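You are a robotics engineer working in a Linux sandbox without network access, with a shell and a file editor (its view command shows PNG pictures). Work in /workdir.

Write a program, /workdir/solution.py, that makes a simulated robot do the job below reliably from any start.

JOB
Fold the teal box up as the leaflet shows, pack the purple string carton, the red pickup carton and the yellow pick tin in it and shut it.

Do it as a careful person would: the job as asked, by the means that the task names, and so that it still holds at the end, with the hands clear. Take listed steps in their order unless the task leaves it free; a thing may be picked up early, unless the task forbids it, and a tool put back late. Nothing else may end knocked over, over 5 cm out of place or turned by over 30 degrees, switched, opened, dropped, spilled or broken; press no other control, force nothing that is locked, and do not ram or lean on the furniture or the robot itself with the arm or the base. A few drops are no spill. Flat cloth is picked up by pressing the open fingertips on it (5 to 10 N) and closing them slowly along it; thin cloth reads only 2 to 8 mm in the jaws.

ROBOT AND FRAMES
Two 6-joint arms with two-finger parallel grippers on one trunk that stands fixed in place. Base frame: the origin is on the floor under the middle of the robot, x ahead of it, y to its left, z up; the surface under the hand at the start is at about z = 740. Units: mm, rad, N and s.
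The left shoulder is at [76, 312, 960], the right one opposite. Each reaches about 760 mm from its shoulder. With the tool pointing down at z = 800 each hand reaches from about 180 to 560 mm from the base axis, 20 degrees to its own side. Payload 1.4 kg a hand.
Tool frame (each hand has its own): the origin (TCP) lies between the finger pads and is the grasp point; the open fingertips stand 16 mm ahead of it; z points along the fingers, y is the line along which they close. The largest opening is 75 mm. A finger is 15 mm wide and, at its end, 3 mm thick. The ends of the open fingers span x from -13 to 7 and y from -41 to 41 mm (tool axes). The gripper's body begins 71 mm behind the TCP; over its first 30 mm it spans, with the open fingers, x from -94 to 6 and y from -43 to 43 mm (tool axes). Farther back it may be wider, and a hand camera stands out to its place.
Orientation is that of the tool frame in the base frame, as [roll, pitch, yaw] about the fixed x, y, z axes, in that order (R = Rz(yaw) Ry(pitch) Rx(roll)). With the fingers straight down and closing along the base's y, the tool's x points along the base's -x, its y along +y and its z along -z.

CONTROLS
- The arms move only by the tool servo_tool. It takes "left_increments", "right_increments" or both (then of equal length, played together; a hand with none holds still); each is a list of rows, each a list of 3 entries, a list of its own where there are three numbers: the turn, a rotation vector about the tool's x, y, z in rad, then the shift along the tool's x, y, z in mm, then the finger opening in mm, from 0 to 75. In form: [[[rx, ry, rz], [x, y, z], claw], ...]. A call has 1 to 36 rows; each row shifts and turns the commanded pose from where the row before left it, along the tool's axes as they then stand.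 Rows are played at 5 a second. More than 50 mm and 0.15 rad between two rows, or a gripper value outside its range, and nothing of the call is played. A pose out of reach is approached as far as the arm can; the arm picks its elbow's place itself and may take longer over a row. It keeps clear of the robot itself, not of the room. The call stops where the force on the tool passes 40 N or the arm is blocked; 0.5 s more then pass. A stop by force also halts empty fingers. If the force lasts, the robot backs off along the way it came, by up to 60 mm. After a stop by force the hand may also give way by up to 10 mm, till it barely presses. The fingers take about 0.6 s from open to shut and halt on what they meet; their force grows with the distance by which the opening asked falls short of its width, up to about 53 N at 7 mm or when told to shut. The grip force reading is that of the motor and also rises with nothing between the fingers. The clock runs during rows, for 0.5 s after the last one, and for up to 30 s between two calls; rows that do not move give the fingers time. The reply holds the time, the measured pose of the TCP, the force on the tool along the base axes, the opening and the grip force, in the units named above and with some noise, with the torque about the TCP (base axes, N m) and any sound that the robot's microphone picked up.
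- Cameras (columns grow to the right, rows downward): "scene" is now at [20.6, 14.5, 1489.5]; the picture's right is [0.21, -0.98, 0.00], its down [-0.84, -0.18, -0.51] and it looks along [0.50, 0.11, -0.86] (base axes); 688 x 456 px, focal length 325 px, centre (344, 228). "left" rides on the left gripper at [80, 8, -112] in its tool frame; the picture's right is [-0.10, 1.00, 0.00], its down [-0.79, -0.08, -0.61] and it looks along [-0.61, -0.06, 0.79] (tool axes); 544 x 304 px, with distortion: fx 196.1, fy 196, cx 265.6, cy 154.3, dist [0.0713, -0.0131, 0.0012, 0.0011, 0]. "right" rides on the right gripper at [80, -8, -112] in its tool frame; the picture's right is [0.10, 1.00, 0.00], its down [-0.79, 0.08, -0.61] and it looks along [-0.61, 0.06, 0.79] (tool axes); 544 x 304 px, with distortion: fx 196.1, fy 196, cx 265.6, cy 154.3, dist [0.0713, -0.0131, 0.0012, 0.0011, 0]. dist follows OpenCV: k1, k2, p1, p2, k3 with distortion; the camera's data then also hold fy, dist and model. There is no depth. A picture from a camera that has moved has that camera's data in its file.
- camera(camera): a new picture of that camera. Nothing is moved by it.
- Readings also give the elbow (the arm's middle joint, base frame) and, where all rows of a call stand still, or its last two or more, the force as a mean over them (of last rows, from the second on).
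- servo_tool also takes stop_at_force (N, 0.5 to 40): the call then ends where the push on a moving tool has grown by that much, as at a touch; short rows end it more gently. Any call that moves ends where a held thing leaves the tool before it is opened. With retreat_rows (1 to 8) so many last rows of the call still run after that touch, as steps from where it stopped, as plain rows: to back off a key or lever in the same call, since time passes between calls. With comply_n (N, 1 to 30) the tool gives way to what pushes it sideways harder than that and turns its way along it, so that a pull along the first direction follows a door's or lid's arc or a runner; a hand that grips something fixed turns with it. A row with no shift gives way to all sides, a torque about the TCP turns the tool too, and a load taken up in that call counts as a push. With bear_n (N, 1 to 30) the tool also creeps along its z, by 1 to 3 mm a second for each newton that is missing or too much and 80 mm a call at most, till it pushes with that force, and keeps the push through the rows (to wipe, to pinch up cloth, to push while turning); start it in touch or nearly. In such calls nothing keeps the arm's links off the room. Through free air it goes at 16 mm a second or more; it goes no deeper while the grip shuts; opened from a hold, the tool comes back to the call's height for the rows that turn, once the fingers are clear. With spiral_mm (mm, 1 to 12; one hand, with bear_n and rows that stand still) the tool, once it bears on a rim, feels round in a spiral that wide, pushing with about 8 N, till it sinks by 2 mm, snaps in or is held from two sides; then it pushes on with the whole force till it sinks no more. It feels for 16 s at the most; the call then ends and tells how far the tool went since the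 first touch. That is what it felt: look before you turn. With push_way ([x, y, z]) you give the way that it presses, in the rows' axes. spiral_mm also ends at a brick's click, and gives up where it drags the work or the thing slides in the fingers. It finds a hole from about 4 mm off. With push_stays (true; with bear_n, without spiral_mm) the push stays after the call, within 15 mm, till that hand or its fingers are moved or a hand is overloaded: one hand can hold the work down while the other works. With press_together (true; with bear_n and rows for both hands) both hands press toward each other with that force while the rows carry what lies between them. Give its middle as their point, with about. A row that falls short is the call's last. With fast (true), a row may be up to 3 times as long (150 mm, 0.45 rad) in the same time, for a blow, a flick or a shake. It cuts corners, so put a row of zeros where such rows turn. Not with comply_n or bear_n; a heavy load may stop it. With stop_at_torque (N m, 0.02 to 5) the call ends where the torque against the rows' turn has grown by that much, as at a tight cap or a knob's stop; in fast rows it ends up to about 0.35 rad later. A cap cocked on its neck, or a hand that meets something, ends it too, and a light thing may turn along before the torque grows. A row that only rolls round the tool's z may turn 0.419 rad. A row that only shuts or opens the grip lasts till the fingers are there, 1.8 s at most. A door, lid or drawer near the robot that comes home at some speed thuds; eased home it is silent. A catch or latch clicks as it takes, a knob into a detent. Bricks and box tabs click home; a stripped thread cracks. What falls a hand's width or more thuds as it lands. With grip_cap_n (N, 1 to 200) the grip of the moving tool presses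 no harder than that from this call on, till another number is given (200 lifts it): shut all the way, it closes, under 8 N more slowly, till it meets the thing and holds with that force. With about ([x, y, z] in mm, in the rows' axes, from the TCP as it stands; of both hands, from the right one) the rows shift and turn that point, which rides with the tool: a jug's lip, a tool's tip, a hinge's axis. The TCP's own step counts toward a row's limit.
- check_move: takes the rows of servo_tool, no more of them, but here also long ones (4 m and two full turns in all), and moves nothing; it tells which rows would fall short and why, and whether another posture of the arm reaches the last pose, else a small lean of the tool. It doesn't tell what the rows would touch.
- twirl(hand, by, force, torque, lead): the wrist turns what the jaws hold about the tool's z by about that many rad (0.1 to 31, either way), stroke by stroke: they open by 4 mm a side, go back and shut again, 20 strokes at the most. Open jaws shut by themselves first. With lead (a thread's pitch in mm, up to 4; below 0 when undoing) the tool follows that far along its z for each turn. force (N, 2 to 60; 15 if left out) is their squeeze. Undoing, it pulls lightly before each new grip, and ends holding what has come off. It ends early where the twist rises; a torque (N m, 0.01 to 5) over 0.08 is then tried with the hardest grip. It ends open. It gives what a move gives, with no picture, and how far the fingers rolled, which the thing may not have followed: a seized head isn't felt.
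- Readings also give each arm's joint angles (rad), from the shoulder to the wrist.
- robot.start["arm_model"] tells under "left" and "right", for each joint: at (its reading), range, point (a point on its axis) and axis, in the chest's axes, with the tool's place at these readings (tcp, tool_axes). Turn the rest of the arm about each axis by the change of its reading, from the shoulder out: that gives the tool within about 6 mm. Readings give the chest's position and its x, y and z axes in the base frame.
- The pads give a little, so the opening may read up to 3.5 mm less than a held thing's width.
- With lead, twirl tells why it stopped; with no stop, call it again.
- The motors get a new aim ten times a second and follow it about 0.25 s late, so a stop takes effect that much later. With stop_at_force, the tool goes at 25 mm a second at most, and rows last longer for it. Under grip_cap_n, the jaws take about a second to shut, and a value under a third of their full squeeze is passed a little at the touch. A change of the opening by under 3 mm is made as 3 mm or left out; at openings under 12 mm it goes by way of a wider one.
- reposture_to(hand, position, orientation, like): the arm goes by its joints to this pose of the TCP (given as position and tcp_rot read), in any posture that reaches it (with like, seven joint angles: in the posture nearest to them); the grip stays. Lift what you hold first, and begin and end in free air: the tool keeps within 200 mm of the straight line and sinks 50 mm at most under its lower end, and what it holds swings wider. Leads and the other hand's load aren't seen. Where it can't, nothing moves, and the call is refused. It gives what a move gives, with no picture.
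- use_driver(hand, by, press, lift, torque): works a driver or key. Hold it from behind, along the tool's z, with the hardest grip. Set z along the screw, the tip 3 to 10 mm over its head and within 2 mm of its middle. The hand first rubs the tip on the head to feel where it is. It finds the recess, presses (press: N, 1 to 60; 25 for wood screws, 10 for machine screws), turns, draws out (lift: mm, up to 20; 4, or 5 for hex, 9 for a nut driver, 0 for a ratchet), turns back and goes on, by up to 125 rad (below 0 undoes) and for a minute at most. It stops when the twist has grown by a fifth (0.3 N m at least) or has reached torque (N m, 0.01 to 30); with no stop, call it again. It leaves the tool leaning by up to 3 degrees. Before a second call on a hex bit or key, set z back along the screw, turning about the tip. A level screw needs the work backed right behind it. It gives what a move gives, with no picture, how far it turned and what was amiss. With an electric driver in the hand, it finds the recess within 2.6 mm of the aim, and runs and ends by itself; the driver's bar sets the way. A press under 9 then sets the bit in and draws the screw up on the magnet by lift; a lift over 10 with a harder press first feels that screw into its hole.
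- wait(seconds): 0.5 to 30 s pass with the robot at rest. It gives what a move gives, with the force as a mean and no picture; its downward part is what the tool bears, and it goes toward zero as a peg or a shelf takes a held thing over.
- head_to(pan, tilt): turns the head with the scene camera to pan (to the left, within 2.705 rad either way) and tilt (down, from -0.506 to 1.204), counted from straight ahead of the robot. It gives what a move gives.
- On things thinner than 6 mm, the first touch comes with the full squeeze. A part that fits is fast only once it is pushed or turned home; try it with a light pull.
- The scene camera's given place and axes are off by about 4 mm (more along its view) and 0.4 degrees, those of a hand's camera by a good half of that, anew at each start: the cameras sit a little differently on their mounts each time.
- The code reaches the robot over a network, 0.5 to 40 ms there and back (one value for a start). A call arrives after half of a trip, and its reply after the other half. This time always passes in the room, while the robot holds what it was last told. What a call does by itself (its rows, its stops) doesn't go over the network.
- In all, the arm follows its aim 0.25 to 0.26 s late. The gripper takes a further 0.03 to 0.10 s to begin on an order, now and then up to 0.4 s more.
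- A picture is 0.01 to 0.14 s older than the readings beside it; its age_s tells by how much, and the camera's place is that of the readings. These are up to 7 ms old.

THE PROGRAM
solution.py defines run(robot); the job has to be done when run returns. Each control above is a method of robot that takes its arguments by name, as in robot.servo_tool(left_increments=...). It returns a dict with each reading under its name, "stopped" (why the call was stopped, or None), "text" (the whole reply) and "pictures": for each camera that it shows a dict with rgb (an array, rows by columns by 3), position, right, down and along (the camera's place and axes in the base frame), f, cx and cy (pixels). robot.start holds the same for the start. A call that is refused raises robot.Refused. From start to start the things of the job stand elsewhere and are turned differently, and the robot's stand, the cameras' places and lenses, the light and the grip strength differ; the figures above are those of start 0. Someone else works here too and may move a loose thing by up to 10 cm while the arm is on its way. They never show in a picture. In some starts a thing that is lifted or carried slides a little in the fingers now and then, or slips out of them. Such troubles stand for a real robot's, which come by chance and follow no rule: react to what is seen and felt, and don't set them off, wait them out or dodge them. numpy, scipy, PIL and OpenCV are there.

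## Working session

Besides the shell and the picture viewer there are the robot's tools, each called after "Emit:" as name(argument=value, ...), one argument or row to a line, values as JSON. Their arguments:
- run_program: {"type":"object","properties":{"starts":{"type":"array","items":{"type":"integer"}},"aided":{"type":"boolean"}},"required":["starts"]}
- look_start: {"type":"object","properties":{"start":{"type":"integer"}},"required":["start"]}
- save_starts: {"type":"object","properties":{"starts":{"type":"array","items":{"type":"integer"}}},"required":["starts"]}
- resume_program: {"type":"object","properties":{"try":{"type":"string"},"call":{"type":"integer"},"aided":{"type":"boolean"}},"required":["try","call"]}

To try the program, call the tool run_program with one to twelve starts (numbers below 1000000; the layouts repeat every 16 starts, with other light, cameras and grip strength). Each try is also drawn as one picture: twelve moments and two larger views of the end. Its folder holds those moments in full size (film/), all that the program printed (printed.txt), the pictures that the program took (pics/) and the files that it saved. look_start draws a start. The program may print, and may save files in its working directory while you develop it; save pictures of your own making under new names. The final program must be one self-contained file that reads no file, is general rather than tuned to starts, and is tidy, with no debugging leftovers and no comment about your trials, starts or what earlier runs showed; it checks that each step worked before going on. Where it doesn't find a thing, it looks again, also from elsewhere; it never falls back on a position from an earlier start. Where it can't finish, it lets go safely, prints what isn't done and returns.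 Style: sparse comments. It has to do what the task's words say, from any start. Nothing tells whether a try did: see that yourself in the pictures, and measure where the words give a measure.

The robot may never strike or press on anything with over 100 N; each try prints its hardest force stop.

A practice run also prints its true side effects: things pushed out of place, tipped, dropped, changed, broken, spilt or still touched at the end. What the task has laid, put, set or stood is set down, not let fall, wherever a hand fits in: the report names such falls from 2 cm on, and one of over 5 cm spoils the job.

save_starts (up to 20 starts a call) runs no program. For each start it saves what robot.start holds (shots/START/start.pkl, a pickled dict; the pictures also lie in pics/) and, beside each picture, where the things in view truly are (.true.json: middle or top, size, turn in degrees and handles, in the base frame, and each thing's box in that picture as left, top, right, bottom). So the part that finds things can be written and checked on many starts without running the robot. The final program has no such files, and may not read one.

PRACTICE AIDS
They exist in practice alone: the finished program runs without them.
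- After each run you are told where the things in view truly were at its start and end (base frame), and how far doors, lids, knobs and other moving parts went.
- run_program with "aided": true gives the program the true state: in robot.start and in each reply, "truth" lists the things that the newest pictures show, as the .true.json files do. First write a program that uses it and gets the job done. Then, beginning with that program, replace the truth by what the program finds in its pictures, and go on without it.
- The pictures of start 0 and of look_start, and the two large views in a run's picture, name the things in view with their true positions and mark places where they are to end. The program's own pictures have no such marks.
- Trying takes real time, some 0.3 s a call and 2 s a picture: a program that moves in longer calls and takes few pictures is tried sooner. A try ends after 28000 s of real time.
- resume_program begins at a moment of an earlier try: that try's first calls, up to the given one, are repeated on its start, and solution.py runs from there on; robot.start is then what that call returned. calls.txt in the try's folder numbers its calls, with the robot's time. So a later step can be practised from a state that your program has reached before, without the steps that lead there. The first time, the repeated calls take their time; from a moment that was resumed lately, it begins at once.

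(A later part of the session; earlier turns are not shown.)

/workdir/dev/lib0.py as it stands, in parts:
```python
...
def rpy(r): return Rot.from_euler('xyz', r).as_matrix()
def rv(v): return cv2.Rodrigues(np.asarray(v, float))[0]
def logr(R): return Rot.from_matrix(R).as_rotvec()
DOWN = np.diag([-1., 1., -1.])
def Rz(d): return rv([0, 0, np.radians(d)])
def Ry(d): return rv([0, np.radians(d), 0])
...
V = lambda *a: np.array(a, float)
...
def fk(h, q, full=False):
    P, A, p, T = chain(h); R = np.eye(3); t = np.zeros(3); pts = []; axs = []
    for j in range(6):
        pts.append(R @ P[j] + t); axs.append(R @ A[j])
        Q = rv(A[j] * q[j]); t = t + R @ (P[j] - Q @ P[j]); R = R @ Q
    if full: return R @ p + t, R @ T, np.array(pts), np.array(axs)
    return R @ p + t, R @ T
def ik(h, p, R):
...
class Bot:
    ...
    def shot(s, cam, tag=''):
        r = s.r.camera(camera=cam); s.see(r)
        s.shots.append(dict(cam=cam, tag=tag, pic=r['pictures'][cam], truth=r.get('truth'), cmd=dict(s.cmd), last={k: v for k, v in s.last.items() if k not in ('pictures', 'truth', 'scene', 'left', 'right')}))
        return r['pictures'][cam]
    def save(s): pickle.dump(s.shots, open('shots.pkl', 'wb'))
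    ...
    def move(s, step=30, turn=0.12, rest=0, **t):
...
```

```bash
cd /workdir; ls runs/003_start12 | head; cat > dev/vis0.py <<'EOF'
from lib0 import *
def cam_of(pic):
    return np.array(pic['position'],float), np.array([pic['right'],pic['down'],pic['along']],float).T
def project(pic, X, pose=None):
    c,R = pose or cam_of(pic)
    Y=(np.asarray(X,float)-c)@R; z=np.maximum(Y[...,2],1e-3); x=Y[...,0]/z; y=Y[...,1]/z
    if 'dist' in pic:
        k1,k2,p1,p2,k3=pic['dist']; r2=np.minimum(x*x+y*y,3.5); g=1+k1*r2+k2*r2*r2+k3*r2**3
        x,y=x*g+2*p1*x*y+p2*(r2+2*x*x), y*g+p1*(r2+2*y*y)+2*p2*x*y
    return np.stack([pic['f']*x+pic['cx'], pic.get('fy',pic['f'])*y+pic['cy']],-1)
def frame_of(truth):
    t=[t for t in truth if t['name']=='teal box'][0]; return V(t['centre'][0], t['centre'][1], 740), Rz(t['yaw'] - 180)
def rect(pic,o,B,xr=(-180,180),yr=(-390,230),s=2,pose=None,z=2):
    X,Y=np.meshgrid(np.arange(xr[1],xr[0],-1/s),np.arange(yr[1],yr[0],-1/s),indexing='ij')
    uv=project(pic,o+np.stack([X,Y,0*X+z],-1)@B.T,pose).astype(np.float32)
    return cv2.remap(pic['rgb'][...,::-1],uv[...,0]-.5,uv[...,1]-.5,cv2.INTER_CUBIC)
EOF
python3 - <<'EOF'
import sys; sys.path.insert(0,'/workdir/dev')
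from vis0 import *
S=pickle.load(open('/workdir/runs/003_start12/shots.pkl','rb'))
o,B=frame_of(S[0]['truth'])
im=rect(S[0]['pic'],o,B)
for y in range(-350,230,50): cv2.line(im,(2*(230-y),0),(2*(230-y),8),(255,255,255)); cv2.putText(im,str(y),(2*(230-y)-12,22),0,.4,(255,255,255))
for x in range(-150,180,50): cv2.line(im,(0,2*(180-x)),(8,2*(180-x)),(255,255,255)); cv2.putText(im,str(x),(10,2*(180-x)+4),0,.4,(255,255,255))
cv2.imwrite('/tmp/a.png',im)
ims=[cv2.resize(s['pic']['rgb'][...,::-1],None,fx=.6,fy=.6,interpolation=cv2.INTER_AREA) for s in S[1:29:2]][:12]
cv2.imwrite('/tmp/b.png',np.vstack([np.hstack(ims[i:i+4]) for i in (0,4,8)]))
EOF
```

```text
calls.txt
film
film.png
pics
printed.txt
shots.pkl
solution.py
```

View /tmp/a.png

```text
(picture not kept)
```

View /tmp/b.png

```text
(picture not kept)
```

```bash
cd /workdir; cat > dev/cal0.py <<'EOF'
from vis0 import *
from scipy.optimize import least_squares
from scipy.ndimage import map_coordinates
HALF=[(0,203),(37,203),(39,206),(71,206),(73,203),(96,203),(99,151),(101.5,145),(104,147),(143,147),(153,130),(154,91),(155,88),(155,-88),(154,-91),(153,-130),(143,-147),(104,-147),(98,-149),(113,-156),(128,-173),(142,-197),(142,-293),(97,-309),(93,-317),(81,-362),(0,-362)]
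def outline(HALF=HALF):
    P=np.array(HALF+[(-x,y) for x,y in HALF[-2:0:-1]],float); return P
def samples(P,ds=5):
    X=[];N=[];I=[]
    for i,(a,b) in enumerate(zip(P,np.roll(P,-1,0))):
        L=np.linalg.norm(b-a)
        if L<9: continue
        for t in np.linspace(3/L,1-3/L,max(2,int(L/ds))):
            X.append(a+(b-a)*t); d=(b-a)/L; N.append([-d[1],d[0]]); I.append(i)
    return np.array(X),np.array(N),np.array(I)
def tealness(rgb):
    f=rgb.astype(np.float32); return (np.minimum(f[...,1],f[...,2]*1.15)-f[...,0])/(f.max(-1)+20)
def fit(pic,o,B,pose,iters=((30,10),(20,6),(10,3),(5,1.5),(3,.7),(3,.5)),P=None):
    X,N,I=samples(outline() if P is None else P); T=tealness(pic['rgb']); f=pic['rgb'].astype(np.float32); W=(f[...,0]-f[...,2])/(f.max(-1)+20)
    lin=cv2.GaussianBlur(f[...,0]-f[...,1]*.5,(0,0),.5)
    X3=o+np.c_[X,np.full(len(X),2.5)]@B.T; N3=np.c_[N,0*N[:,0]]@B.T
    c,R=pose; H,Wd=T.shape
    for rad,sc in iters:
        Xe=X3.copy(); Xe[:,2]-=2.5*(((c-X3)*N3).sum(1)>0)
        u=project(pic,Xe,(c,R)); D3=np.cross(N3,[0,0,1]); d=project(pic,Xe+D3,(c,R))-u; n=np.c_[-d[:,1],d[:,0]]; n/=np.linalg.norm(n,axis=1)[:,None]+1e-9
        n*=np.sign(((project(pic,Xe+N3,(c,R))-u)*n).sum(1))[:,None]
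        s=np.arange(-rad-3,rad+3.1,.5); pts=u[:,None]+s[None,:,None]*n[:,None]
        g=lambda im: map_coordinates(im,[pts[...,1]-.5,pts[...,0]-.5],order=1,cval=np.nan)
        t=g(T); w=g(W); l=g(lin)
        ok=(t[:,:-12]>.2)&(w[:,12:]>.15); gr=np.nan_to_num(l[:,7:-5]-l[:,5:-7])*ok
        k=(gr*np.exp(-(s[6:-6]/rad)**2/2)).argmax(1); k=np.clip(k,1,gr.shape[1]-2); r=np.arange(len(k))
        good=(gr[r,k]>8)&(((Xe-c)@R)[:,2]>30)
        a_,b_,c_=gr[r,k-1],gr[r,k],gr[r,k+1]; off=s[6:-6][k]+.5*np.clip(.5*(a_-c_)/(a_-2*b_+c_-1e-6),-1,1)
        m=u+off[:,None]*n
        if good.sum()<15: return None
        res=lambda x: ((project(pic,Xe[good],(c+x[:3],rv(x[3:]/200)@R))-m[good])*n[good]).sum(1)
        sol=least_squares(lambda x: np.r_[res(x),x*.02],np.zeros(6),loss='cauchy',f_scale=sc); x=sol.x
        e=res(x); c,R=c+x[:3],rv(x[3:]/200)@R
    scale=np.abs(((project(pic,Xe+N3,(c,R))-project(pic,Xe,(c,R)))*n).sum(1))
    cov=np.linalg.inv(sol.jac.T@sol.jac)
    return dict(pose=(c,R),e=e,n=good.sum(),I=I[good],X=X[good],emm=-e/scale[good],sd=np.sqrt(np.diag(cov))*.5,m=m[good],cov=cov)
if __name__=='__main__':
    import sys
    out={}
    for run in sys.argv[1:]:
        S=pickle.load(open(f'/workdir/runs/{run}/shots.pkl','rb')); o,B=frame_of(S[0]['truth']); out[run]=[]
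        for i,s in enumerate(S):
            c,R=cam_of(s['pic']); F=fit(s['pic'],o,B,(c,R))
            if F is None: print(i,'none'); continue
            c2,R2=F['pose']; h=s['cam']; dp=None
            if h!='scene':
                p=np.array(s['last'][h+'_position']); dp=c2+R2@R.T@(p-c)-p; T=rpy(s['last'][h+'_tcp_rot'])
            print(i,h,F['n'],'med %.2f'%np.median(np.abs(F['e'])),'sd',F['sd'][:3].max().round(1),'dcam',c2-c,'dtcp',dp,'rot',np.degrees(logr(R2@R.T)), 'tool',np.degrees(T.T@logr(R2@R.T)) if h!='scene' else '')
            out[run].append((i,F))
    pickle.dump(out,open('/tmp/cal.pkl','wb'))
EOF
cd dev; python3 cal0.py 003_start12 003_start7
```

```text
0 scene 317 med 0.14 sd 3.1 dcam [ 4.02 -0.58 -1.96] dtcp None rot [-0.01  0.1  -0.46] tool 
1 right 91 med 0.09 sd 4.9 dcam [ 0.47 -1.96 -1.49] dtcp [ 1.28 -3.26 -1.21] rot [ 2.71  1.44 -1.12] tool [-1.37  0.01  2.97]
2 right 117 med 0.13 sd 0.8 dcam [ 4.87 -5.84 -1.42] dtcp [ 3.45 -6.96 -4.18] rot [ 1.56  1.97 -1.61] tool [-1.48  1.53  2.1 ]
3 right 150 med 0.15 sd 0.8 dcam [-3.83 -1.75 -8.37] dtcp [-3.1   0.94 -5.72] rot [ 2.26  1.04 -1.66] tool [-0.84 -1.24  2.6 ]
4 right 72 med 0.09 sd 2.6 dcam [  2.6  -17.5  -10.34] dtcp [  2.07 -13.21  -7.76] rot [ 2.8   1.53 -1.98] tool [-1.15 -1.74  3.13]
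5 right 156 med 0.15 sd 1.7 dcam [-9.67  1.09 -3.96] dtcp [-4.51  3.35 -0.73] rot [ 2.09 -0.04 -3.31] tool [-0.51 -2.11  3.25]
6 right 121 med 0.09 sd 1.4 dcam [-1.97 -7.07 -8.36] dtcp [-1.5  -6.07 -5.96] rot [ 1.37  2.31 -1.23] tool [-1.03 -0.68  2.68]
7 right 172 med 0.12 sd 0.9 dcam [-7.2   0.33 -4.83] dtcp [-4.66  1.48 -1.91] rot [ 2.59  0.2  -2.33] tool [-1.3  -1.39  2.92]
8 right 81 med 0.25 sd 4.4 dcam [ 3.63 -9.12 -5.12] dtcp [ 2.05 -7.67 -4.41] rot [ 0.5   2.   -3.05] tool [-2.46 -0.64  2.66]
9 right 203 med 0.16 sd 0.5 dcam [1.54 5.61 0.17] dtcp [3.81 4.82 1.58] rot [ 1.97 -0.52 -3.5 ] tool [-2.48 -0.89  3.08]
10 right 122 med 0.16 sd 2.1 dcam [4.67 2.3  2.29] dtcp [4.46 3.46 1.87] rot [ 2.31 -0.81 -3.27] tool [-2.41  0.76  3.21]
11 right 141 med 0.19 sd 1.8 dcam [-0.13 -3.39 -4.69] dtcp [-0.1  -4.09 -4.74] rot [ 1.35  0.3  -3.33] tool [-1.9   0.39  3.03]
12 right 102 med 0.11 sd 1.4 dcam [-1.14 -6.63 -6.79] dtcp [-0.86 -5.08 -3.66] rot [ 2.43  1.62 -1.03] tool [-0.94 -1.05  2.75]
13 right 65 med 0.06 sd 6.7 dcam [  7.66 -10.81   6.94] dtcp [  4.68 -10.76   3.02] rot [ 2.13  3.03 -1.56] tool [-1.11  2.    3.3 ]
14 right 48 med 0.12 sd 5.2 dcam [12.67 11.07  1.14] dtcp [ 7.84  6.57 -2.67] rot [ 1.23  1.23 -3.01] tool [1.73 0.96 2.85]
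15 left 72 med 0.07 sd 8.9 dcam [ 0.12 -0.96 -4.89] dtcp [ 1.63  0.58 -5.39] rot [ 1.64 -2.53 -2.77] tool [-2.94  0.3   2.84]
16 left 170 med 0.15 sd 0.6 dcam [ 2.18 -0.24  1.69] dtcp [ 1.21  0.95 -0.56] rot [ 2.4  -1.87 -2.  ] tool [-1.82  0.92  3.02]
17 left 78 med 0.23 sd 2.2 dcam [13.14 -7.55  1.54] dtcp [ 9.77 -1.49 -1.16] rot [ 2.38  0.25 -2.43] tool [0.79 2.25 2.44]
18 left 98 med 0.08 sd 3.0 dcam [ 0.52  0.27 -7.04] dtcp [ 3.17  1.   -4.26] rot [ 2.44 -1.63 -1.9 ] tool [-1.09 -1.58  2.92]
19 left 263 med 0.15 sd 0.6 dcam [3.78 1.52 3.49] dtcp [2.8  2.25 1.74] rot [ 2.47 -1.37 -1.99] tool [-1.67  0.64  2.95]
20 left 179 med 0.20 sd 0.3 dcam [ 4.69  2.16 -0.02] dtcp [ 3.81  2.94 -1.56] rot [ 2.09 -1.93 -2.16] tool [-1.97  0.63  2.91]
21 left 113 med 0.13 sd 1.3 dcam [4.16 0.2  3.15] dtcp [2.91 2.25 0.19] rot [ 2.68 -1.09 -1.88] tool [-1.08  1.15  3.07]
22 left 229 med 0.15 sd 0.4 dcam [ 2.06  1.   -1.52] dtcp [ 2.94  0.62 -0.87] rot [ 1.65 -1.27 -2.92] tool [-2.06 -0.67  2.87]
23 left 96 med 0.18 sd 1.7 dcam [ 4.72 -1.78  0.37] dtcp [ 5.41  3.22 -3.69] rot [ 1.22 -2.15 -2.44] tool [-0.54  2.37  2.49]
24 left 149 med 0.17 sd 0.7 dcam [ 6.97 -3.81  1.8 ] dtcp [ 5.7   0.21 -3.4 ] rot [ 1.64 -2.06 -1.99] tool [0.49 1.93 2.64]
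25 left 104 med 0.13 sd 4.2 dcam [ 3.75 -0.76  2.65] dtcp [ 3.2   2.62 -2.12] rot [ 2.52 -1.7  -1.5 ] tool [0.08 1.53 3.02]
26 left 100 med 0.10 sd 3.5 dcam [-1.85 -3.48 -7.55] dtcp [ 0.68 -2.22 -5.31] rot [ 2.34 -2.42 -1.28] tool [-1.2  -1.47  3.06]
27 left 172 med 0.16 sd 0.5 dcam [ 7.5  -0.59  1.64] dtcp [ 4.88  2.4  -1.5 ] rot [ 1.29 -1.45 -2.44] tool [-0.64  1.79  2.47]
28 left 174 med 0.18 sd 0.7 dcam [ 0.56  0.14 -4.48] dtcp [ 0.78  0.61 -4.78] rot [ 1.94 -2.42 -2.35] tool [-2.42 -0.07  3.05]
0 scene 321 med 0.14 sd 2.2 dcam [-0.83  4.89 -0.9 ] dtcp None rot [-0.02 -0.59 -0.25] tool 
1 right 90 med 0.15 sd 4.8 dcam [ 5.13 -3.63 -2.52] dtcp [ 4.22 -3.19 -5.38] rot [-1.96  0.15  0.64] tool [ 0.77  1.14 -1.53]
2 right 128 med 0.14 sd 0.8 dcam [ 4.88 -8.07 -0.39] dtcp [ 4.01 -8.56 -1.96] rot [-2.55 -0.09  1.42] tool [ 1.59  0.63 -2.36]
3 right 161 med 0.15 sd 0.9 dcam [1.26 2.94 4.15] dtcp [ 0.44 -0.48  0.95] rot [-2.3  -0.4   1.02] tool [ 0.03  1.56 -2.02]
4 right 70 med 0.07 sd 4.7 dcam [ 5.28 -7.63 -0.83] dtcp [ 4.64 -9.9  -2.37] rot [-1.38 -0.19  0.84] tool [-0.06  0.73 -1.45]
5 right 141 med 0.21 sd 1.1 dcam [1.86 0.78 1.8 ] dtcp [-0.12 -0.73  0.28] rot [-1.   -0.06  1.36] tool [ 0.24  1.01 -1.34]
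6 right 126 med 0.10 sd 1.4 dcam [ 2.56 -4.45  1.92] dtcp [ 3.5  -6.65 -2.46] rot [-2.21 -1.33  0.2 ] tool [ 0.29  1.86 -1.78]
7 right 184 med 0.16 sd 1.0 dcam [-2.18  0.93  3.01] dtcp [-3.17 -0.75  1.03] rot [-1.81 -0.29  1.14] tool [ 1.03  1.06 -1.57]
8 right 105 med 0.20 sd 2.6 dcam [6.45 1.18 0.98] dtcp [ 6.52 -3.59 -0.87] rot [-2.08 -0.6   1.45] tool [ 0.37  1.96 -1.67]
9 right 230 med 0.22 sd 0.4 dcam [-3.16  0.9  -0.71] dtcp [-3.33  1.4  -0.67] rot [-0.73 -0.33  1.58] tool [ 0.87  0.02 -1.54]
10 right 139 med 0.12 sd 1.9 dcam [-3.67  3.44 -0.29] dtcp [-3.59  4.17 -0.39] rot [-0.45  0.25  1.43] tool [ 0.71  0.15 -1.34]
11 right 110 med 0.18 sd 2.3 dcam [0.17 0.79 7.15] dtcp [ 0.65 -2.61  1.7 ] rot [-2.96 -0.33 -0.06] tool [-0.24  2.31 -1.86]
12 right 65 med 0.10 sd 6.2 dcam [ 3.88 -9.54 -0.94] dtcp [ 2.05 -9.24 -3.21] rot [-1.58  0.56  1.34] tool [ 1.42  1.04 -1.23]
13 right 46 med 0.07 sd 6.5 dcam [ 7.55 14.74 -2.28] dtcp [ 3.56  9.01 -4.12] rot [-3.77  3.06 -1.31] tool [ 4.8  -0.09 -1.49]
14 right 98 med 0.10 sd 2.8 dcam [-1.66 -2.28  0.69] dtcp [-1.93 -1.93 -1.46] rot [-1.76  1.33  0.44] tool [ 1.15  0.8  -1.76]
15 left 81 med 0.07 sd 2.1 dcam [ 3.85 -1.64  0.06] dtcp [ 4.14  0.86 -1.39] rot [ 1.79 -1.07 -1.49] tool [-1.71  0.98  1.64]
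16 left 193 med 0.12 sd 0.6 dcam [ 0.93 -1.53  2.42] dtcp [ 0.15 -0.05 -0.15] rot [ 2.1  -0.8  -1.13] tool [-1.23  1.14  1.87]
17 left 93 med 0.19 sd 1.4 dcam [ 8.36 -5.15  1.89] dtcp [ 6.13 -0.63 -0.49] rot [ 1.96  0.25 -1.37] tool [0.56 1.89 1.39]
18 left 98 med 0.13 sd 3.3 dcam [ 3.05  1.28 -4.93] dtcp [ 3.5   3.4  -4.37] rot [ 2.25 -0.21 -0.99] tool [-1.64 -0.96  1.58]
19 left 259 med 0.15 sd 0.6 dcam [3.21 1.   3.49] dtcp [2.45 2.35 1.4 ] rot [ 2.04 -0.43 -1.03] tool [-1.14  0.96  1.79]
20 left 72 med 0.13 sd 2.4 dcam [ 2.53  1.52 -0.33] dtcp [ 2.74  4.59 -2.35] rot [ 2.21 -0.9  -1.17] tool [-1.07  1.38  2.01]
21 left 200 med 0.16 sd 0.3 dcam [2.61 1.01 0.6 ] dtcp [ 1.82  2.5  -1.71] rot [ 2.05 -0.88 -1.3 ] tool [-1.54  1.02  1.8 ]
22 left 114 med 0.14 sd 1.0 dcam [4.   0.46 1.  ] dtcp [ 2.54  2.19 -1.83] rot [ 2.04 -0.12 -1.14] tool [-0.34  1.11  2.03]
23 left 223 med 0.18 sd 0.5 dcam [2.85 0.23 0.21] dtcp [3.35 1.45 0.26] rot [ 1.73 -0.64 -1.74] tool [-1.87 -0.18  1.7 ]
24 left 117 med 0.12 sd 1.4 dcam [5.55 1.33 1.39] dtcp [ 5.46  5.83 -2.04] rot [ 1.71 -1.07 -1.45] tool [0.29 2.07 1.34]
25 left 173 med 0.19 sd 0.6 dcam [ 4.55 -0.63  1.35] dtcp [ 3.2   2.36 -2.68] rot [ 1.79 -0.63 -1.07] tool [1.01 1.53 1.18]
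26 left 115 med 0.12 sd 1.2 dcam [2.95 1.75 0.55] dtcp [ 1.86  4.35 -3.3 ] rot [ 2.01 -0.44 -0.86] tool [0.63 1.16 1.8 ]
27 left 100 med 0.10 sd 2.7 dcam [ 1.6  -1.1  -5.47] dtcp [ 1.99  0.78 -5.86] rot [ 2.11 -0.61 -0.73] tool [-1.6  -0.79  1.47]
28 left 184 med 0.19 sd 0.5 dcam [ 5.71 -0.82  3.23] dtcp [3.57 1.46 0.57] rot [ 1.31 -0.37 -1.36] tool [-0.05  1.53  1.16]
```

```bash
cd /workdir/dev; python3 - <<'EOF'
from cal0 import *
out=pickle.load(open('/tmp/cal.pkl','rb'))
P=outline(); n=len(P)
import collections
acc=collections.defaultdict(list)
for run in out:
    for i,F in out[run]:
        if i==0 or F['sd'][:3].max()>2: continue
        for I,X,e in zip(F['I'],F['X'],F['emm']): acc[I].append((*X,e))
for I in sorted(acc):
    a=np.array(acc[I]); A,Bp=P[I],P[(I+1)%n]; L=np.linalg.norm(Bp-A); t=np.linalg.norm(a[:,:2]-A,axis=1)/L
    print(A,Bp,len(a),[round(float(np.median(a[(t>=l)&(t<l+.34),2])),1) if ((t>=l)&(t<l+.34)).any() else None for l in (0,.33,.66)])
# mosaic
acc=[]
for run in out:
    S=pickle.load(open(f'/workdir/runs/{run}/shots.pkl','rb')); o,B=frame_of(S[0]['truth'])
    for i,F in out[run]:
        if i==0 or F['sd'][:3].max()>1.5: continue
        pic=S[i]['pic']; im=rect(pic,o,B,pose=F['pose'],z=2.5,s=2).astype(np.float32)
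        m=(pic['rgb'].max(-1)>0).astype(np.uint8); dark=cv2.dilate((cv2.blur(pic['rgb'],(5,5)).max(-1)<75).astype(np.uint8),np.ones((11,11)))
        m=(m*(1-dark)); m[:2]=0;m[-2:]=0;m[:,:2]=0;m[:,-2:]=0; m[200:,100:460]=0
        w=rect(dict(pic,rgb=np.dstack([m*255]*3)),o,B,pose=F['pose'],z=2.5,s=2)[...,0]>250
        X,Y=np.meshgrid(np.arange(180,-180,-.5),np.arange(230,-390,-.5),indexing='ij'); d=(o+np.stack([X,Y,0*X],-1)@B.T)-F['pose'][0]
        z=d@F['pose'][1][:,2]; r=np.linalg.norm(d,axis=-1)
        w=w*(z>.5*r)*(100/r)**6
        acc.append((im*w[...,None],w))
im=sum(a for a,w in acc)/(sum(w for a,w in acc)[...,None]+1e-12)
im=np.clip(im,0,255).astype('uint8')
for p in P: cv2.circle(im,(int(round(2*(230-p[1]))),int(round(2*(180-p[0])))),1,(0,0,255),-1)
cv2.imwrite('/tmp/a.png',im)
EOF
```

```text
[  0. 203.] [ 37. 203.] 102 [-0.0, -0.0, -0.1]
[ 39. 206.] [ 71. 206.] 93 [-0.1, 0.0, 0.1]
[ 73. 203.] [ 96. 203.] 77 [0.1, 0.0, 0.0]
[ 96. 203.] [ 99. 151.] 192 [0.3, 0.2, 0.1]
[104. 147.] [143. 147.] 148 [1.2, 1.4, 1.2]
[143. 147.] [153. 130.] 65 [0.4, 0.1, -0.2]
[153. 130.] [154.  91.] 161 [0.1, -0.3, -0.8]
[155.  88.] [155. -88.] 818 [-0.1, -0.0, -0.1]
[154. -91.] [ 153. -130.] 147 [-0.9, -0.3, -0.2]
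[ 153. -130.] [ 143. -147.] 70 [-0.9, -0.5, -0.0]
[ 143. -147.] [ 104. -147.] 141 [0.4, 0.6, -0.3]
[  98. -149.] [ 113. -156.] 30 [-1.3, -0.5, -0.2]
[ 113. -156.] [ 128. -173.] 79 [-0.1, -0.3, -0.0]
[ 128. -173.] [ 142. -197.] 130 [-0.4, -0.2, -0.9]
[ 142. -197.] [ 142. -293.] 427 [0.1, 0.1, 0.0]
[ 142. -293.] [  97. -309.] 136 [0.2, 1.0, 1.1]
[  93. -317.] [  81. -362.] 85 [-0.4, -0.1, -0.2]
[  81. -362.] [   0. -362.] 123 [-0.2, -0.1, -0.1]
[   0. -362.] [ -81. -362.] 149 [-0.1, -0.1, -0.3]
[ -81. -362.] [ -93. -317.] 126 [-0.5, -0.4, -0.2]
[ -97. -309.] [-142. -293.] 123 [1.2, 0.8, 0.1]
[-142. -293.] [-142. -197.] 247 [0.2, 0.1, 0.2]
[-142. -197.] [-128. -173.] 91 [-0.6, -0.3, -0.1]
[-128. -173.] [-113. -156.] 77 [-0.1, 0.2, -0.1]
[-113. -156.] [ -98. -149.] 28 [-0.3, -0.1, -1.1]
[-104. -147.] [-143. -147.] 133 [-0.0, 0.5, 0.7]
[-143. -147.] [-153. -130.] 47 [-0.0, -0.3, -0.9]
[-153. -130.] [-154.  -91.] 124 [-0.3, -0.4, -0.8]
[-155.  -88.] [-155.   88.] 591 [-0.0, 0.0, -0.1]
[-154.   91.] [-153.  130.] 116 [-0.7, -0.3, 0.1]
[-153.  130.] [-143.  147.] 41 [-0.3, 0.2, 0.4]
[-143.  147.] [-104.  147.] 130 [1.0, 0.9, 0.8]
[-99. 151.] [-96. 203.] 177 [0.1, 0.2, 0.2]
[-96. 203.] [-73. 203.] 64 [-0.1, -0.2, -0.2]
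[-71. 206.] [-39. 206.] 89 [-0.1, -0.1, -0.1]
[-37. 203.] [  0. 203.] 110 [-0.0, -0.0, 0.0]
```

View /tmp/a.png

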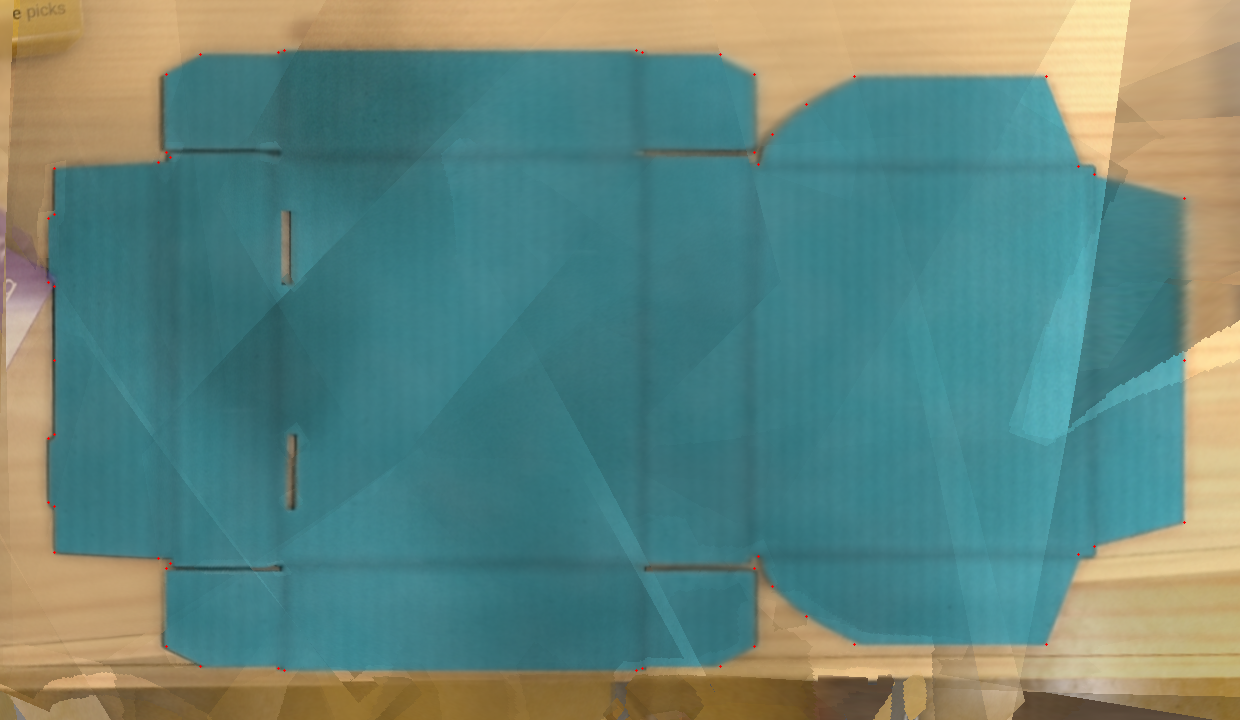

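```bash
cd /workdir/dev; python3 - <<'EOF'
import re
s=open('cal0.py').read()
s=re.sub(r"HALF=\[\(0,203\).*","HALF=[(0,203),(37,203),(39,206),(71,206),(73,203),(96.1,203),(99.2,151),(101.5,145),(104.5,147.8),(143,147.8),(153.1,130),(153.1,91),(155,88),(155,-88),(153.1,-91),(153.1,-130),(143,-147.6),(104.5,-147.6),(98,-150),(113,-156.2),(128,-173),(142,-198),(142,-293),(97,-310.5),(92.6,-317),(80.8,-362),(0,-362)]",s,1)
open('cal0.py','w').write(s)
EOF
python3 cal0.py 003_start12 003_start7 >/dev/null
cat > cal1.py <<'EOF'
from cal0 import *
out=pickle.load(open('/tmp/cal.pkl','rb'))
for run in out:
  S=pickle.load(open(f'/workdir/runs/{run}/shots.pkl','rb')); o,B=frame_of(S[0]['truth'])
  for h in('right','left'):
    D=[]
    for i,F in out[run]:
        s=S[i]
        if s['cam']!=h or F['sd'][:3].max()>3.5: continue
        p=np.array(s['last'][h+'_position']); T=rpy(s['last'][h+'_tcp_rot']); c,R=cam_of(s['pic'])
        q=ik(h,p,T)[0]; L=np.linalg.cholesky(np.linalg.inv(F['cov']*.25+np.eye(6)*.3**2)).T
        D.append((q,T.T@(c-p),T.T@R,F['pose'],L,p,T))
    print(run,h,len(D),'mount',D[0][1],D[-1][1])
    def model(x,d,mode):
        q,mc,mR=d[:3]; p0,T0,pts,ax=fk(h,q,True)
        if mode=='joint': p,T=fk(h,q+np.radians(x[:6]))
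        if mode=='jointsag':
            tau=np.array([ax[j]@np.cross(p0-60*T0[:,2]-pts[j],[0,0,-1]) for j in range(6)])/400
            p,T=fk(h,q+np.radians(x[:6]+x[18:24]*tau))
        if mode=='none': p,T=p0,T0
        if mode=='rotonly': p,T=p0,fk(h,q+np.radians(x[:6]))[1]
        Q=rv(np.radians(x[6:9])); p=o+Q@(p-o)+x[9:12]; T=Q@T
        return p+T@(mc+x[12:15]), T@rv(np.radians(x[15:18]))@mR
    for mode in('none','joint','rotonly','jointsag'):
        def res(x,raw=False):
            r=[]
            for d in D:
                c,R=model(x,d,mode); e=np.r_[c-d[3][0],200*logr(R@d[3][1].T)]; r.append(d[4]@e)
            if raw: return np.array(r)
            return np.r_[np.concatenate(r),x/np.array([2]*6+[1]*3+[5]*3+[5]*3+[2]*3+[1]*6)]
        sol=least_squares(res,np.zeros(24)); x=sol.x
        print('  ',mode,'rms %.2f'%np.sqrt((res(x,True)**2).mean()),'j',x[:6],'base',x[6:12],'mount',x[12:18],x[18:] if 'sag' in mode else '')
EOF
python3 cal1.py
```

```text
003_start12 right 11 mount [  79.75   -8.03 -111.01] [  80.07   -6.85 -111.17]
   none rms 4.94 j [0. 0. 0. 0. 0. 0.] base [-0.15 -0.43 -0.5   2.63 -2.79  0.77] mount [ 1.98  3.64  4.92 -1.97 -0.53  2.46] 
   joint rms 1.42 j [-1.37  0.29  1.26 -0.61 -2.05  1.17] base [-0.26 -0.8   0.31  5.21  0.37  5.76] mount [-0.2   2.21  1.8  -0.33 -0.26  0.9 ] 
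   rotonly rms 3.08 j [-0.57  0.26  0.26  0.26 -2.08  1.89] base [-0.61 -0.92 -0.47  3.52 -4.61  0.48] mount [ 0.6   4.15  4.77 -0.5  -0.24  0.27] 
   jointsag rms 1.14 j [-1.36 -0.43  1.46 -0.14 -2.07  1.19] base [-0.14 -0.94  0.31  5.35  0.5   5.98] mount [-0.42  2.13  3.16 -0.26 -0.05  0.87] [ 0.    0.66 -0.77  1.83  1.4  -0.36]
003_start12 left 12 mount [  79.47    7.5  -111.87] [  79.22    7.15 -112.01]
   none rms 2.62 j [0. 0. 0. 0. 0. 0.] base [ 1.48 -0.96 -0.18  4.53  2.69 -4.56] mount [ 0.97  3.91 -0.87 -0.26  0.05  2.22] 
   joint rms 1.29 j [ 0.16  1.15 -0.63  0.44  1.42 -1.23] base [ 0.18 -0.86 -0.34  3.12 -2.63  2.67] mount [ 2.    1.17 -1.79 -0.07 -0.16  0.99] 
   rotonly rms 1.98 j [ 0.21  0.03  0.03  0.03  1.36 -1.35] base [ 0.85 -0.21 -0.24  3.59  0.84 -3.63] mount [ 2.76  2.34 -0.64 -0.03 -0.23  0.88] 
   jointsag rms 1.15 j [ 0.13  1.02 -0.49  0.43  1.39 -1.21] base [ 0.12 -0.93 -0.34  3.21 -2.75  4.59] mount [ 2.26  1.01 -0.26 -0.06 -0.07  1.02] [-0.    0.14 -0.26  1.51  1.17  0.33]
003_start7 right 10 mount [  80.16   -6.98 -110.34] [  80.69   -7.7  -111.07]
   none rms 3.32 j [0. 0. 0. 0. 0. 0.] base [-0.62 -0.27 -0.68  2.36 -2.13 -1.94] mount [ 0.57 -2.78 -0.66  0.36  0.74 -2.05] 
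   joint rms 1.44 j [-0.23  0.94  0.75 -0.1   0.8  -1.37] base [-0.2  -1.24  0.06  6.53  3.9   7.14] mount [ 1.07 -0.4  -0.73  0.13  0.05 -0.21] 
   rotonly rms 2.36 j [ 0.38  0.45  0.45  0.45  0.78 -1.53] base [-0.32 -1.15 -0.68  4.7  -0.7  -2.44] mount [ 2.39 -0.75 -1.31  0.13  0.11 -0.13] 
   jointsag rms 1.14 j [-0.25  0.05  1.31  0.25  0.81 -1.31] base [-0.09 -1.38  0.08  6.84  3.99  7.37] mount [ 0.74 -0.39  0.61  0.12  0.25 -0.27] [-0.    0.7  -1.13  1.97  1.73 -0.27]
003_start7 left 14 mount [  80.03    8.43 -111.84] [  80.11    8.16 -112.17]
   none rms 2.59 j [0. 0. 0. 0. 0. 0.] base [ 1.59 -0.22 -0.28  2.42  4.06 -4.86] mount [ 0.24  1.54 -1.41 -0.31 -0.03  0.99] 
   joint rms 1.37 j [-0.05  0.96 -0.08  0.58  0.92 -0.68] base [ 0.35 -0.81 -0.51  4.6  -2.87  2.99] mount [ 0.67 -0.   -2.07 -0.1  -0.31  0.36] 
   rotonly rms 2.03 j [ 0.32  0.15  0.15  0.15  1.15 -0.64] base [ 0.86  0.07 -0.26  2.43  2.38 -4.13] mount [ 1.58  0.8  -1.19 -0.07 -0.32  0.29] 
   jointsag rms 1.08 j [-0.07  0.77  0.03  0.75  0.88 -0.59] base [ 0.21 -0.98 -0.54  4.91 -3.11  5.17] mount [ 0.97 -0.16 -0.32 -0.15 -0.16  0.43] [-0.    0.24 -0.47  2.08  1.53  0.1 ]<stdin>:3: DeprecationWarning: 'count' is passed as positional argument
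```

```bash
cd /workdir
cat > dev/e3.py <<'EOF'
def run(robot):
    b = Bot(robot)
    b.move(right=([380, -200, 950], DOWN, 75), left=([300, 250, 1000], DOWN, 75))
    L = Rz(-65) @ Ry(-65) @ DOWN
    p = V(370, 10, 900)
    b.move(left=(p, L, 75))
    tgt = p + L @ V(40, 0, 85)
    for yaw, g in ((25, 75), (25, 0), (70, 75), (115, 75), (115, 0), (115, 30)):
        b.move(rest=4, right=(tgt + V(0, 0, -10), Rz(yaw) @ Ry(0) @ DOWN, g))
        b.shot('left'); b.shot('right')
    b.save()
EOF
cat dev/lib0.py dev/e3.py > solution.py; cd dev; python3 -c "
from lib0 import *
L = Rz(-65) @ Ry(-65) @ DOWN; p = V(370, 10, 900); print(ik('left',p,L)); t=p+L@V(40,0,85); print(t,L)
for y in(25,70,115): print(ik('right',t,Rz(y)@DOWN))"
```

```text
(array([ 0.59,  0.15,  2.43, -0.51,  1.08, -0.25]), np.float64(0.62488678135596))
[395.41 -44.5  827.83] [[-0.18  0.91  0.38]
 [ 0.38  0.42 -0.82]
 [-0.91  0.   -0.42]]
(array([0.63, 0.86, 1.2 , 1.08, 1.57, 0.19]), np.float64(0.45981757182859395))
(array([ 0.7 ,  0.84,  1.25,  1.06,  1.57, -0.52]), np.float64(0.4793100106948107))
(array([ 0.75,  0.73,  1.43,  0.97,  1.57, -1.26]), np.float64(0.5616303280367316))
```

```bash
cd /workdir; sed -i 's/V(40, 0, 85)/V(30, 0, 130)/; s/V(370, 10, 900)/V(360, 30, 920)/' dev/e3.py; cat dev/lib0.py dev/e3.py > solution.py
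```

```text
(no output)
```

Emit:
run_program(
  starts=[12],
  aided=true,
)

```text
start 12: the program ran to its end; ended at 19 s after 20 calls; force stops 0; side effects: none; picture: runs/004_start12/film.png
truly, at the start (base frame, mm): teal box middle [385.0, -103.0, 741.0], turned 175.0 degrees; purple string carton middle [433.0, 239.0, 750.0], turned 83.0 degrees; teal box inside top [384.0, -105.0, 743.0], turned 175.0 degrees; red pickup carton middle [308.0, 204.0, 753.0], turned 78.0 degrees; yellow pick tin middle [551.0, 213.0, 749.0], turned -179.0 degrees; teal box right side middle [257.0, -93.0, 741.0], turned to 0.0 degrees (shut 90.0, open 0.0); teal box right back ear middle [248.0, -210.0, 741.0], turned to 0.0 degrees (shut 90.0, open 0.0); teal box back wall middle [375.0, -221.0, 741.0], turned to -0.0 degrees (shut 90.0, open 0.0); teal box right front ear middle [266.0, 24.0, 741.0], turned to -0.0 degrees (shut 90.0, open 0.0); teal box front wall middle [394.0, 15.0, 741.0], turned to -0.0 degrees (shut 90.0, open 0.0); teal box inner wall middle [399.0, 74.0, 741.0], turned to -0.0 degrees (shut 90.0, open 0.0); teal box wall top middle [397.0, 45.0, 741.0], turned to -0.0 degrees (shut 90.0, open 0.0); teal box left side middle [512.0, -113.0, 741.0], turned to 0.0 degrees (shut 90.0, open 0.0); teal box left back ear middle [503.0, -230.0, 741.0], turned to 0.0 degrees (shut 90.0, open 0.0); teal box right lid wing middle [248.0, -328.0, 741.0], turned to 0.0 degrees (shut 90.0, open 0.0); teal box lid middle [366.0, -334.0, 741.0], turned to 0.0 degrees (shut 90.0, open 0.0)
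truly, at the end (base frame, mm): teal box middle [385.0, -103.0, 741.0], turned 175.0 degrees; purple string carton middle [433.0, 239.0, 750.0], turned 83.0 degrees; teal box inside top [384.0, -105.0, 743.0], turned 175.0 degrees; red pickup carton middle [308.0, 204.0, 753.0], turned 78.0 degrees; yellow pick tin middle [551.0, 213.0, 749.0], turned -179.0 degrees; teal box front wall middle [394.0, 15.0, 741.0], turned to -0.0 degrees (shut 90.0, open 0.0); teal box left side middle [512.0, -113.0, 741.0], turned to 0.0 degrees (shut 90.0, open 0.0); teal box wall top middle [397.0, 45.0, 741.0], turned to -0.0 degrees (shut 90.0, open 0.0); teal box left front ear middle [522.0, 4.0, 741.0], turned to -0.0 degrees (shut 90.0, open 0.0); teal box inner wall middle [399.0, 74.0, 741.0], turned to -0.0 degrees (shut 90.0, open 0.0); teal box right side middle [257.0, -93.0, 741.0], turned to 0.0 degrees (shut 90.0, open 0.0); teal box back wall middle [375.0, -221.0, 741.0], turned to -0.0 degrees (shut 90.0, open 0.0); teal box right front ear middle [266.0, 24.0, 741.0], turned to -0.0 degrees (shut 90.0, open 0.0); teal box left back ear middle [503.0, -230.0, 741.0], turned to 0.0 degrees (shut 90.0, open 0.0); teal box right back ear middle [248.0, -210.0, 741.0], turned to 0.0 degrees (shut 90.0, open 0.0); teal box lid middle [366.0, -334.0, 741.0], turned to 0.0 degrees (shut 90.0, open 0.0)
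truly, parts that move: teal box right side turns from 90 (shut) to 0 (open) degrees: 0 at the start, 0 to 0 on the way, 0 at the end; teal box right back ear turns from 90 (shut) to 0 (open) degrees: 0 at the start, 0 to 0 on the way, 0 at the end; teal box back wall turns from 90 (shut) to 0 (open) degrees: -0 at the start, -0 to -0 on the way, -0 at the end; teal box right front ear turns from 90 (shut) to 0 (open) degrees: -0 at the start, -0 to -0 on the way, -0 at the end; teal box front wall turns from 90 (shut) to 0 (open) degrees: -0 at the start, -0 to -0 on the way, -0 at the end; teal box inner wall turns from 90 (shut) to 0 (open) degrees: -0 at the start, -0 to -0 on the way, -0 at the end; teal box wall top turns from 90 (shut) to 0 (open) degrees: -0 at the start, -0 to -0 on the way, -0 at the end; teal box left side turns from 90 (shut) to 0 (open) degrees: 0 at the start, 0 to 0 on the way, 0 at the end
right cmd [ 380 -200  950] err [-0.1 -0.1 -0.3] rot [-0.4 -0.5  0.1] F [-6.5, -2.0, -2.5] w 74.9 
left cmd [ 300  250 1000] err [-0.8 -0.9 -2.4] rot [0.4 0.4 0.1] F [0.1, -1.7, -1.2] w 74.9 
left cmd [360.  30. 920.] err [1.9 1.2 2.2] rot [-0.3 -0.1  0.4] F [-0.6, 0.2, 4.2] w 74.9 
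right cmd [404.4 -65.3 827.9] err [ 0.2 -0.5  0.2] rot [ 0.  -0.1 -0.2] F [-0.8, -1.1, 0.2] w 74.9 
right cmd [404.4 -65.3 827.9] err [ 0.3 -0.8  0.3] rot [ 0.1 -0.1  0. ] F [-0.4, -0.2, 0.4] w 0.0 
right cmd [404.4 -65.3 827.9] err [-0.5 -0.6 -2.7] rot [-0.4  0.4 -0.4] F [4.4, 2.5, -0.2] w 74.9 
right cmd [404.4 -65.3 827.9] err [ 0.1 -0.9 -2. ] rot [-0.3  0.5 -0.3] F [2.3, 2.0, 0.3] w 74.9 
right cmd [404.4 -65.3 827.9] err [-0.2 -1.  -1.8] rot [-0.1  0.3 -0. ] F [2.3, 1.2, -0.1] w 0.0 
right cmd [404.4 -65.3 827.9] err [-0.3 -0.9 -1.8] rot [-0.1  0.3 -0. ] F [0.8, 0.7, -0.3] w 30.0
```

```bash
cd /workdir/dev; python3 - <<'EOF'
from vis0 import *
S=pickle.load(open('/workdir/runs/004_start12/shots.pkl','rb'))
# rectify onto the tool's y-z or x-z plane of the right hand
def view(s,ax,c0):
    p=np.array(s['last']['right_position']); T=rpy(s['last']['right_tcp_rot'])
    A,Z=np.meshgrid(np.arange(c0-100,c0+100,.4),np.arange(-120,30,.4))
    X=p+A[...,None]*T[:,ax]+Z[...,None]*T[:,2]
    uv=project(s['pic'],X).astype(np.float32); im=cv2.remap(s['pic']['rgb'][...,::-1],uv[...,0]-.5,uv[...,1]-.5,cv2.INTER_CUBIC)
    im=(255*(im/255.)**.6).astype('uint8')
    for a in range(-140,140,20):
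        u=int((a-c0+100)*2.5); cv2.line(im,(u,365),(u,375),(0,0,255)); cv2.putText(im,str(a),(u-10,362),0,.33,(0,0,255))
    for z in range(-100,30,20):
        v=int((z+120)*2.5); cv2.line(im,(0,v),(8,v),(0,0,255)); cv2.putText(im,str(z),(10,v+4),0,.33,(0,0,255))
    print(T.T@(np.array(s['pic']['position'])-p))
    return im
L=S[0::2]
a=np.vstack([np.hstack([view(L[0],0,-20),view(L[1],0,-20)]),np.hstack([view(L[3],1,0),view(L[4],1,0)])])
cv2.imwrite('/tmp/a.png',a)
EOF
```

```text
[ -7.62 240.16 -69.08]
[ -8.62 240.51 -68.64]
[-240.51   -6.57  -71.55]
[-240.62   -8.29  -70.75]
```

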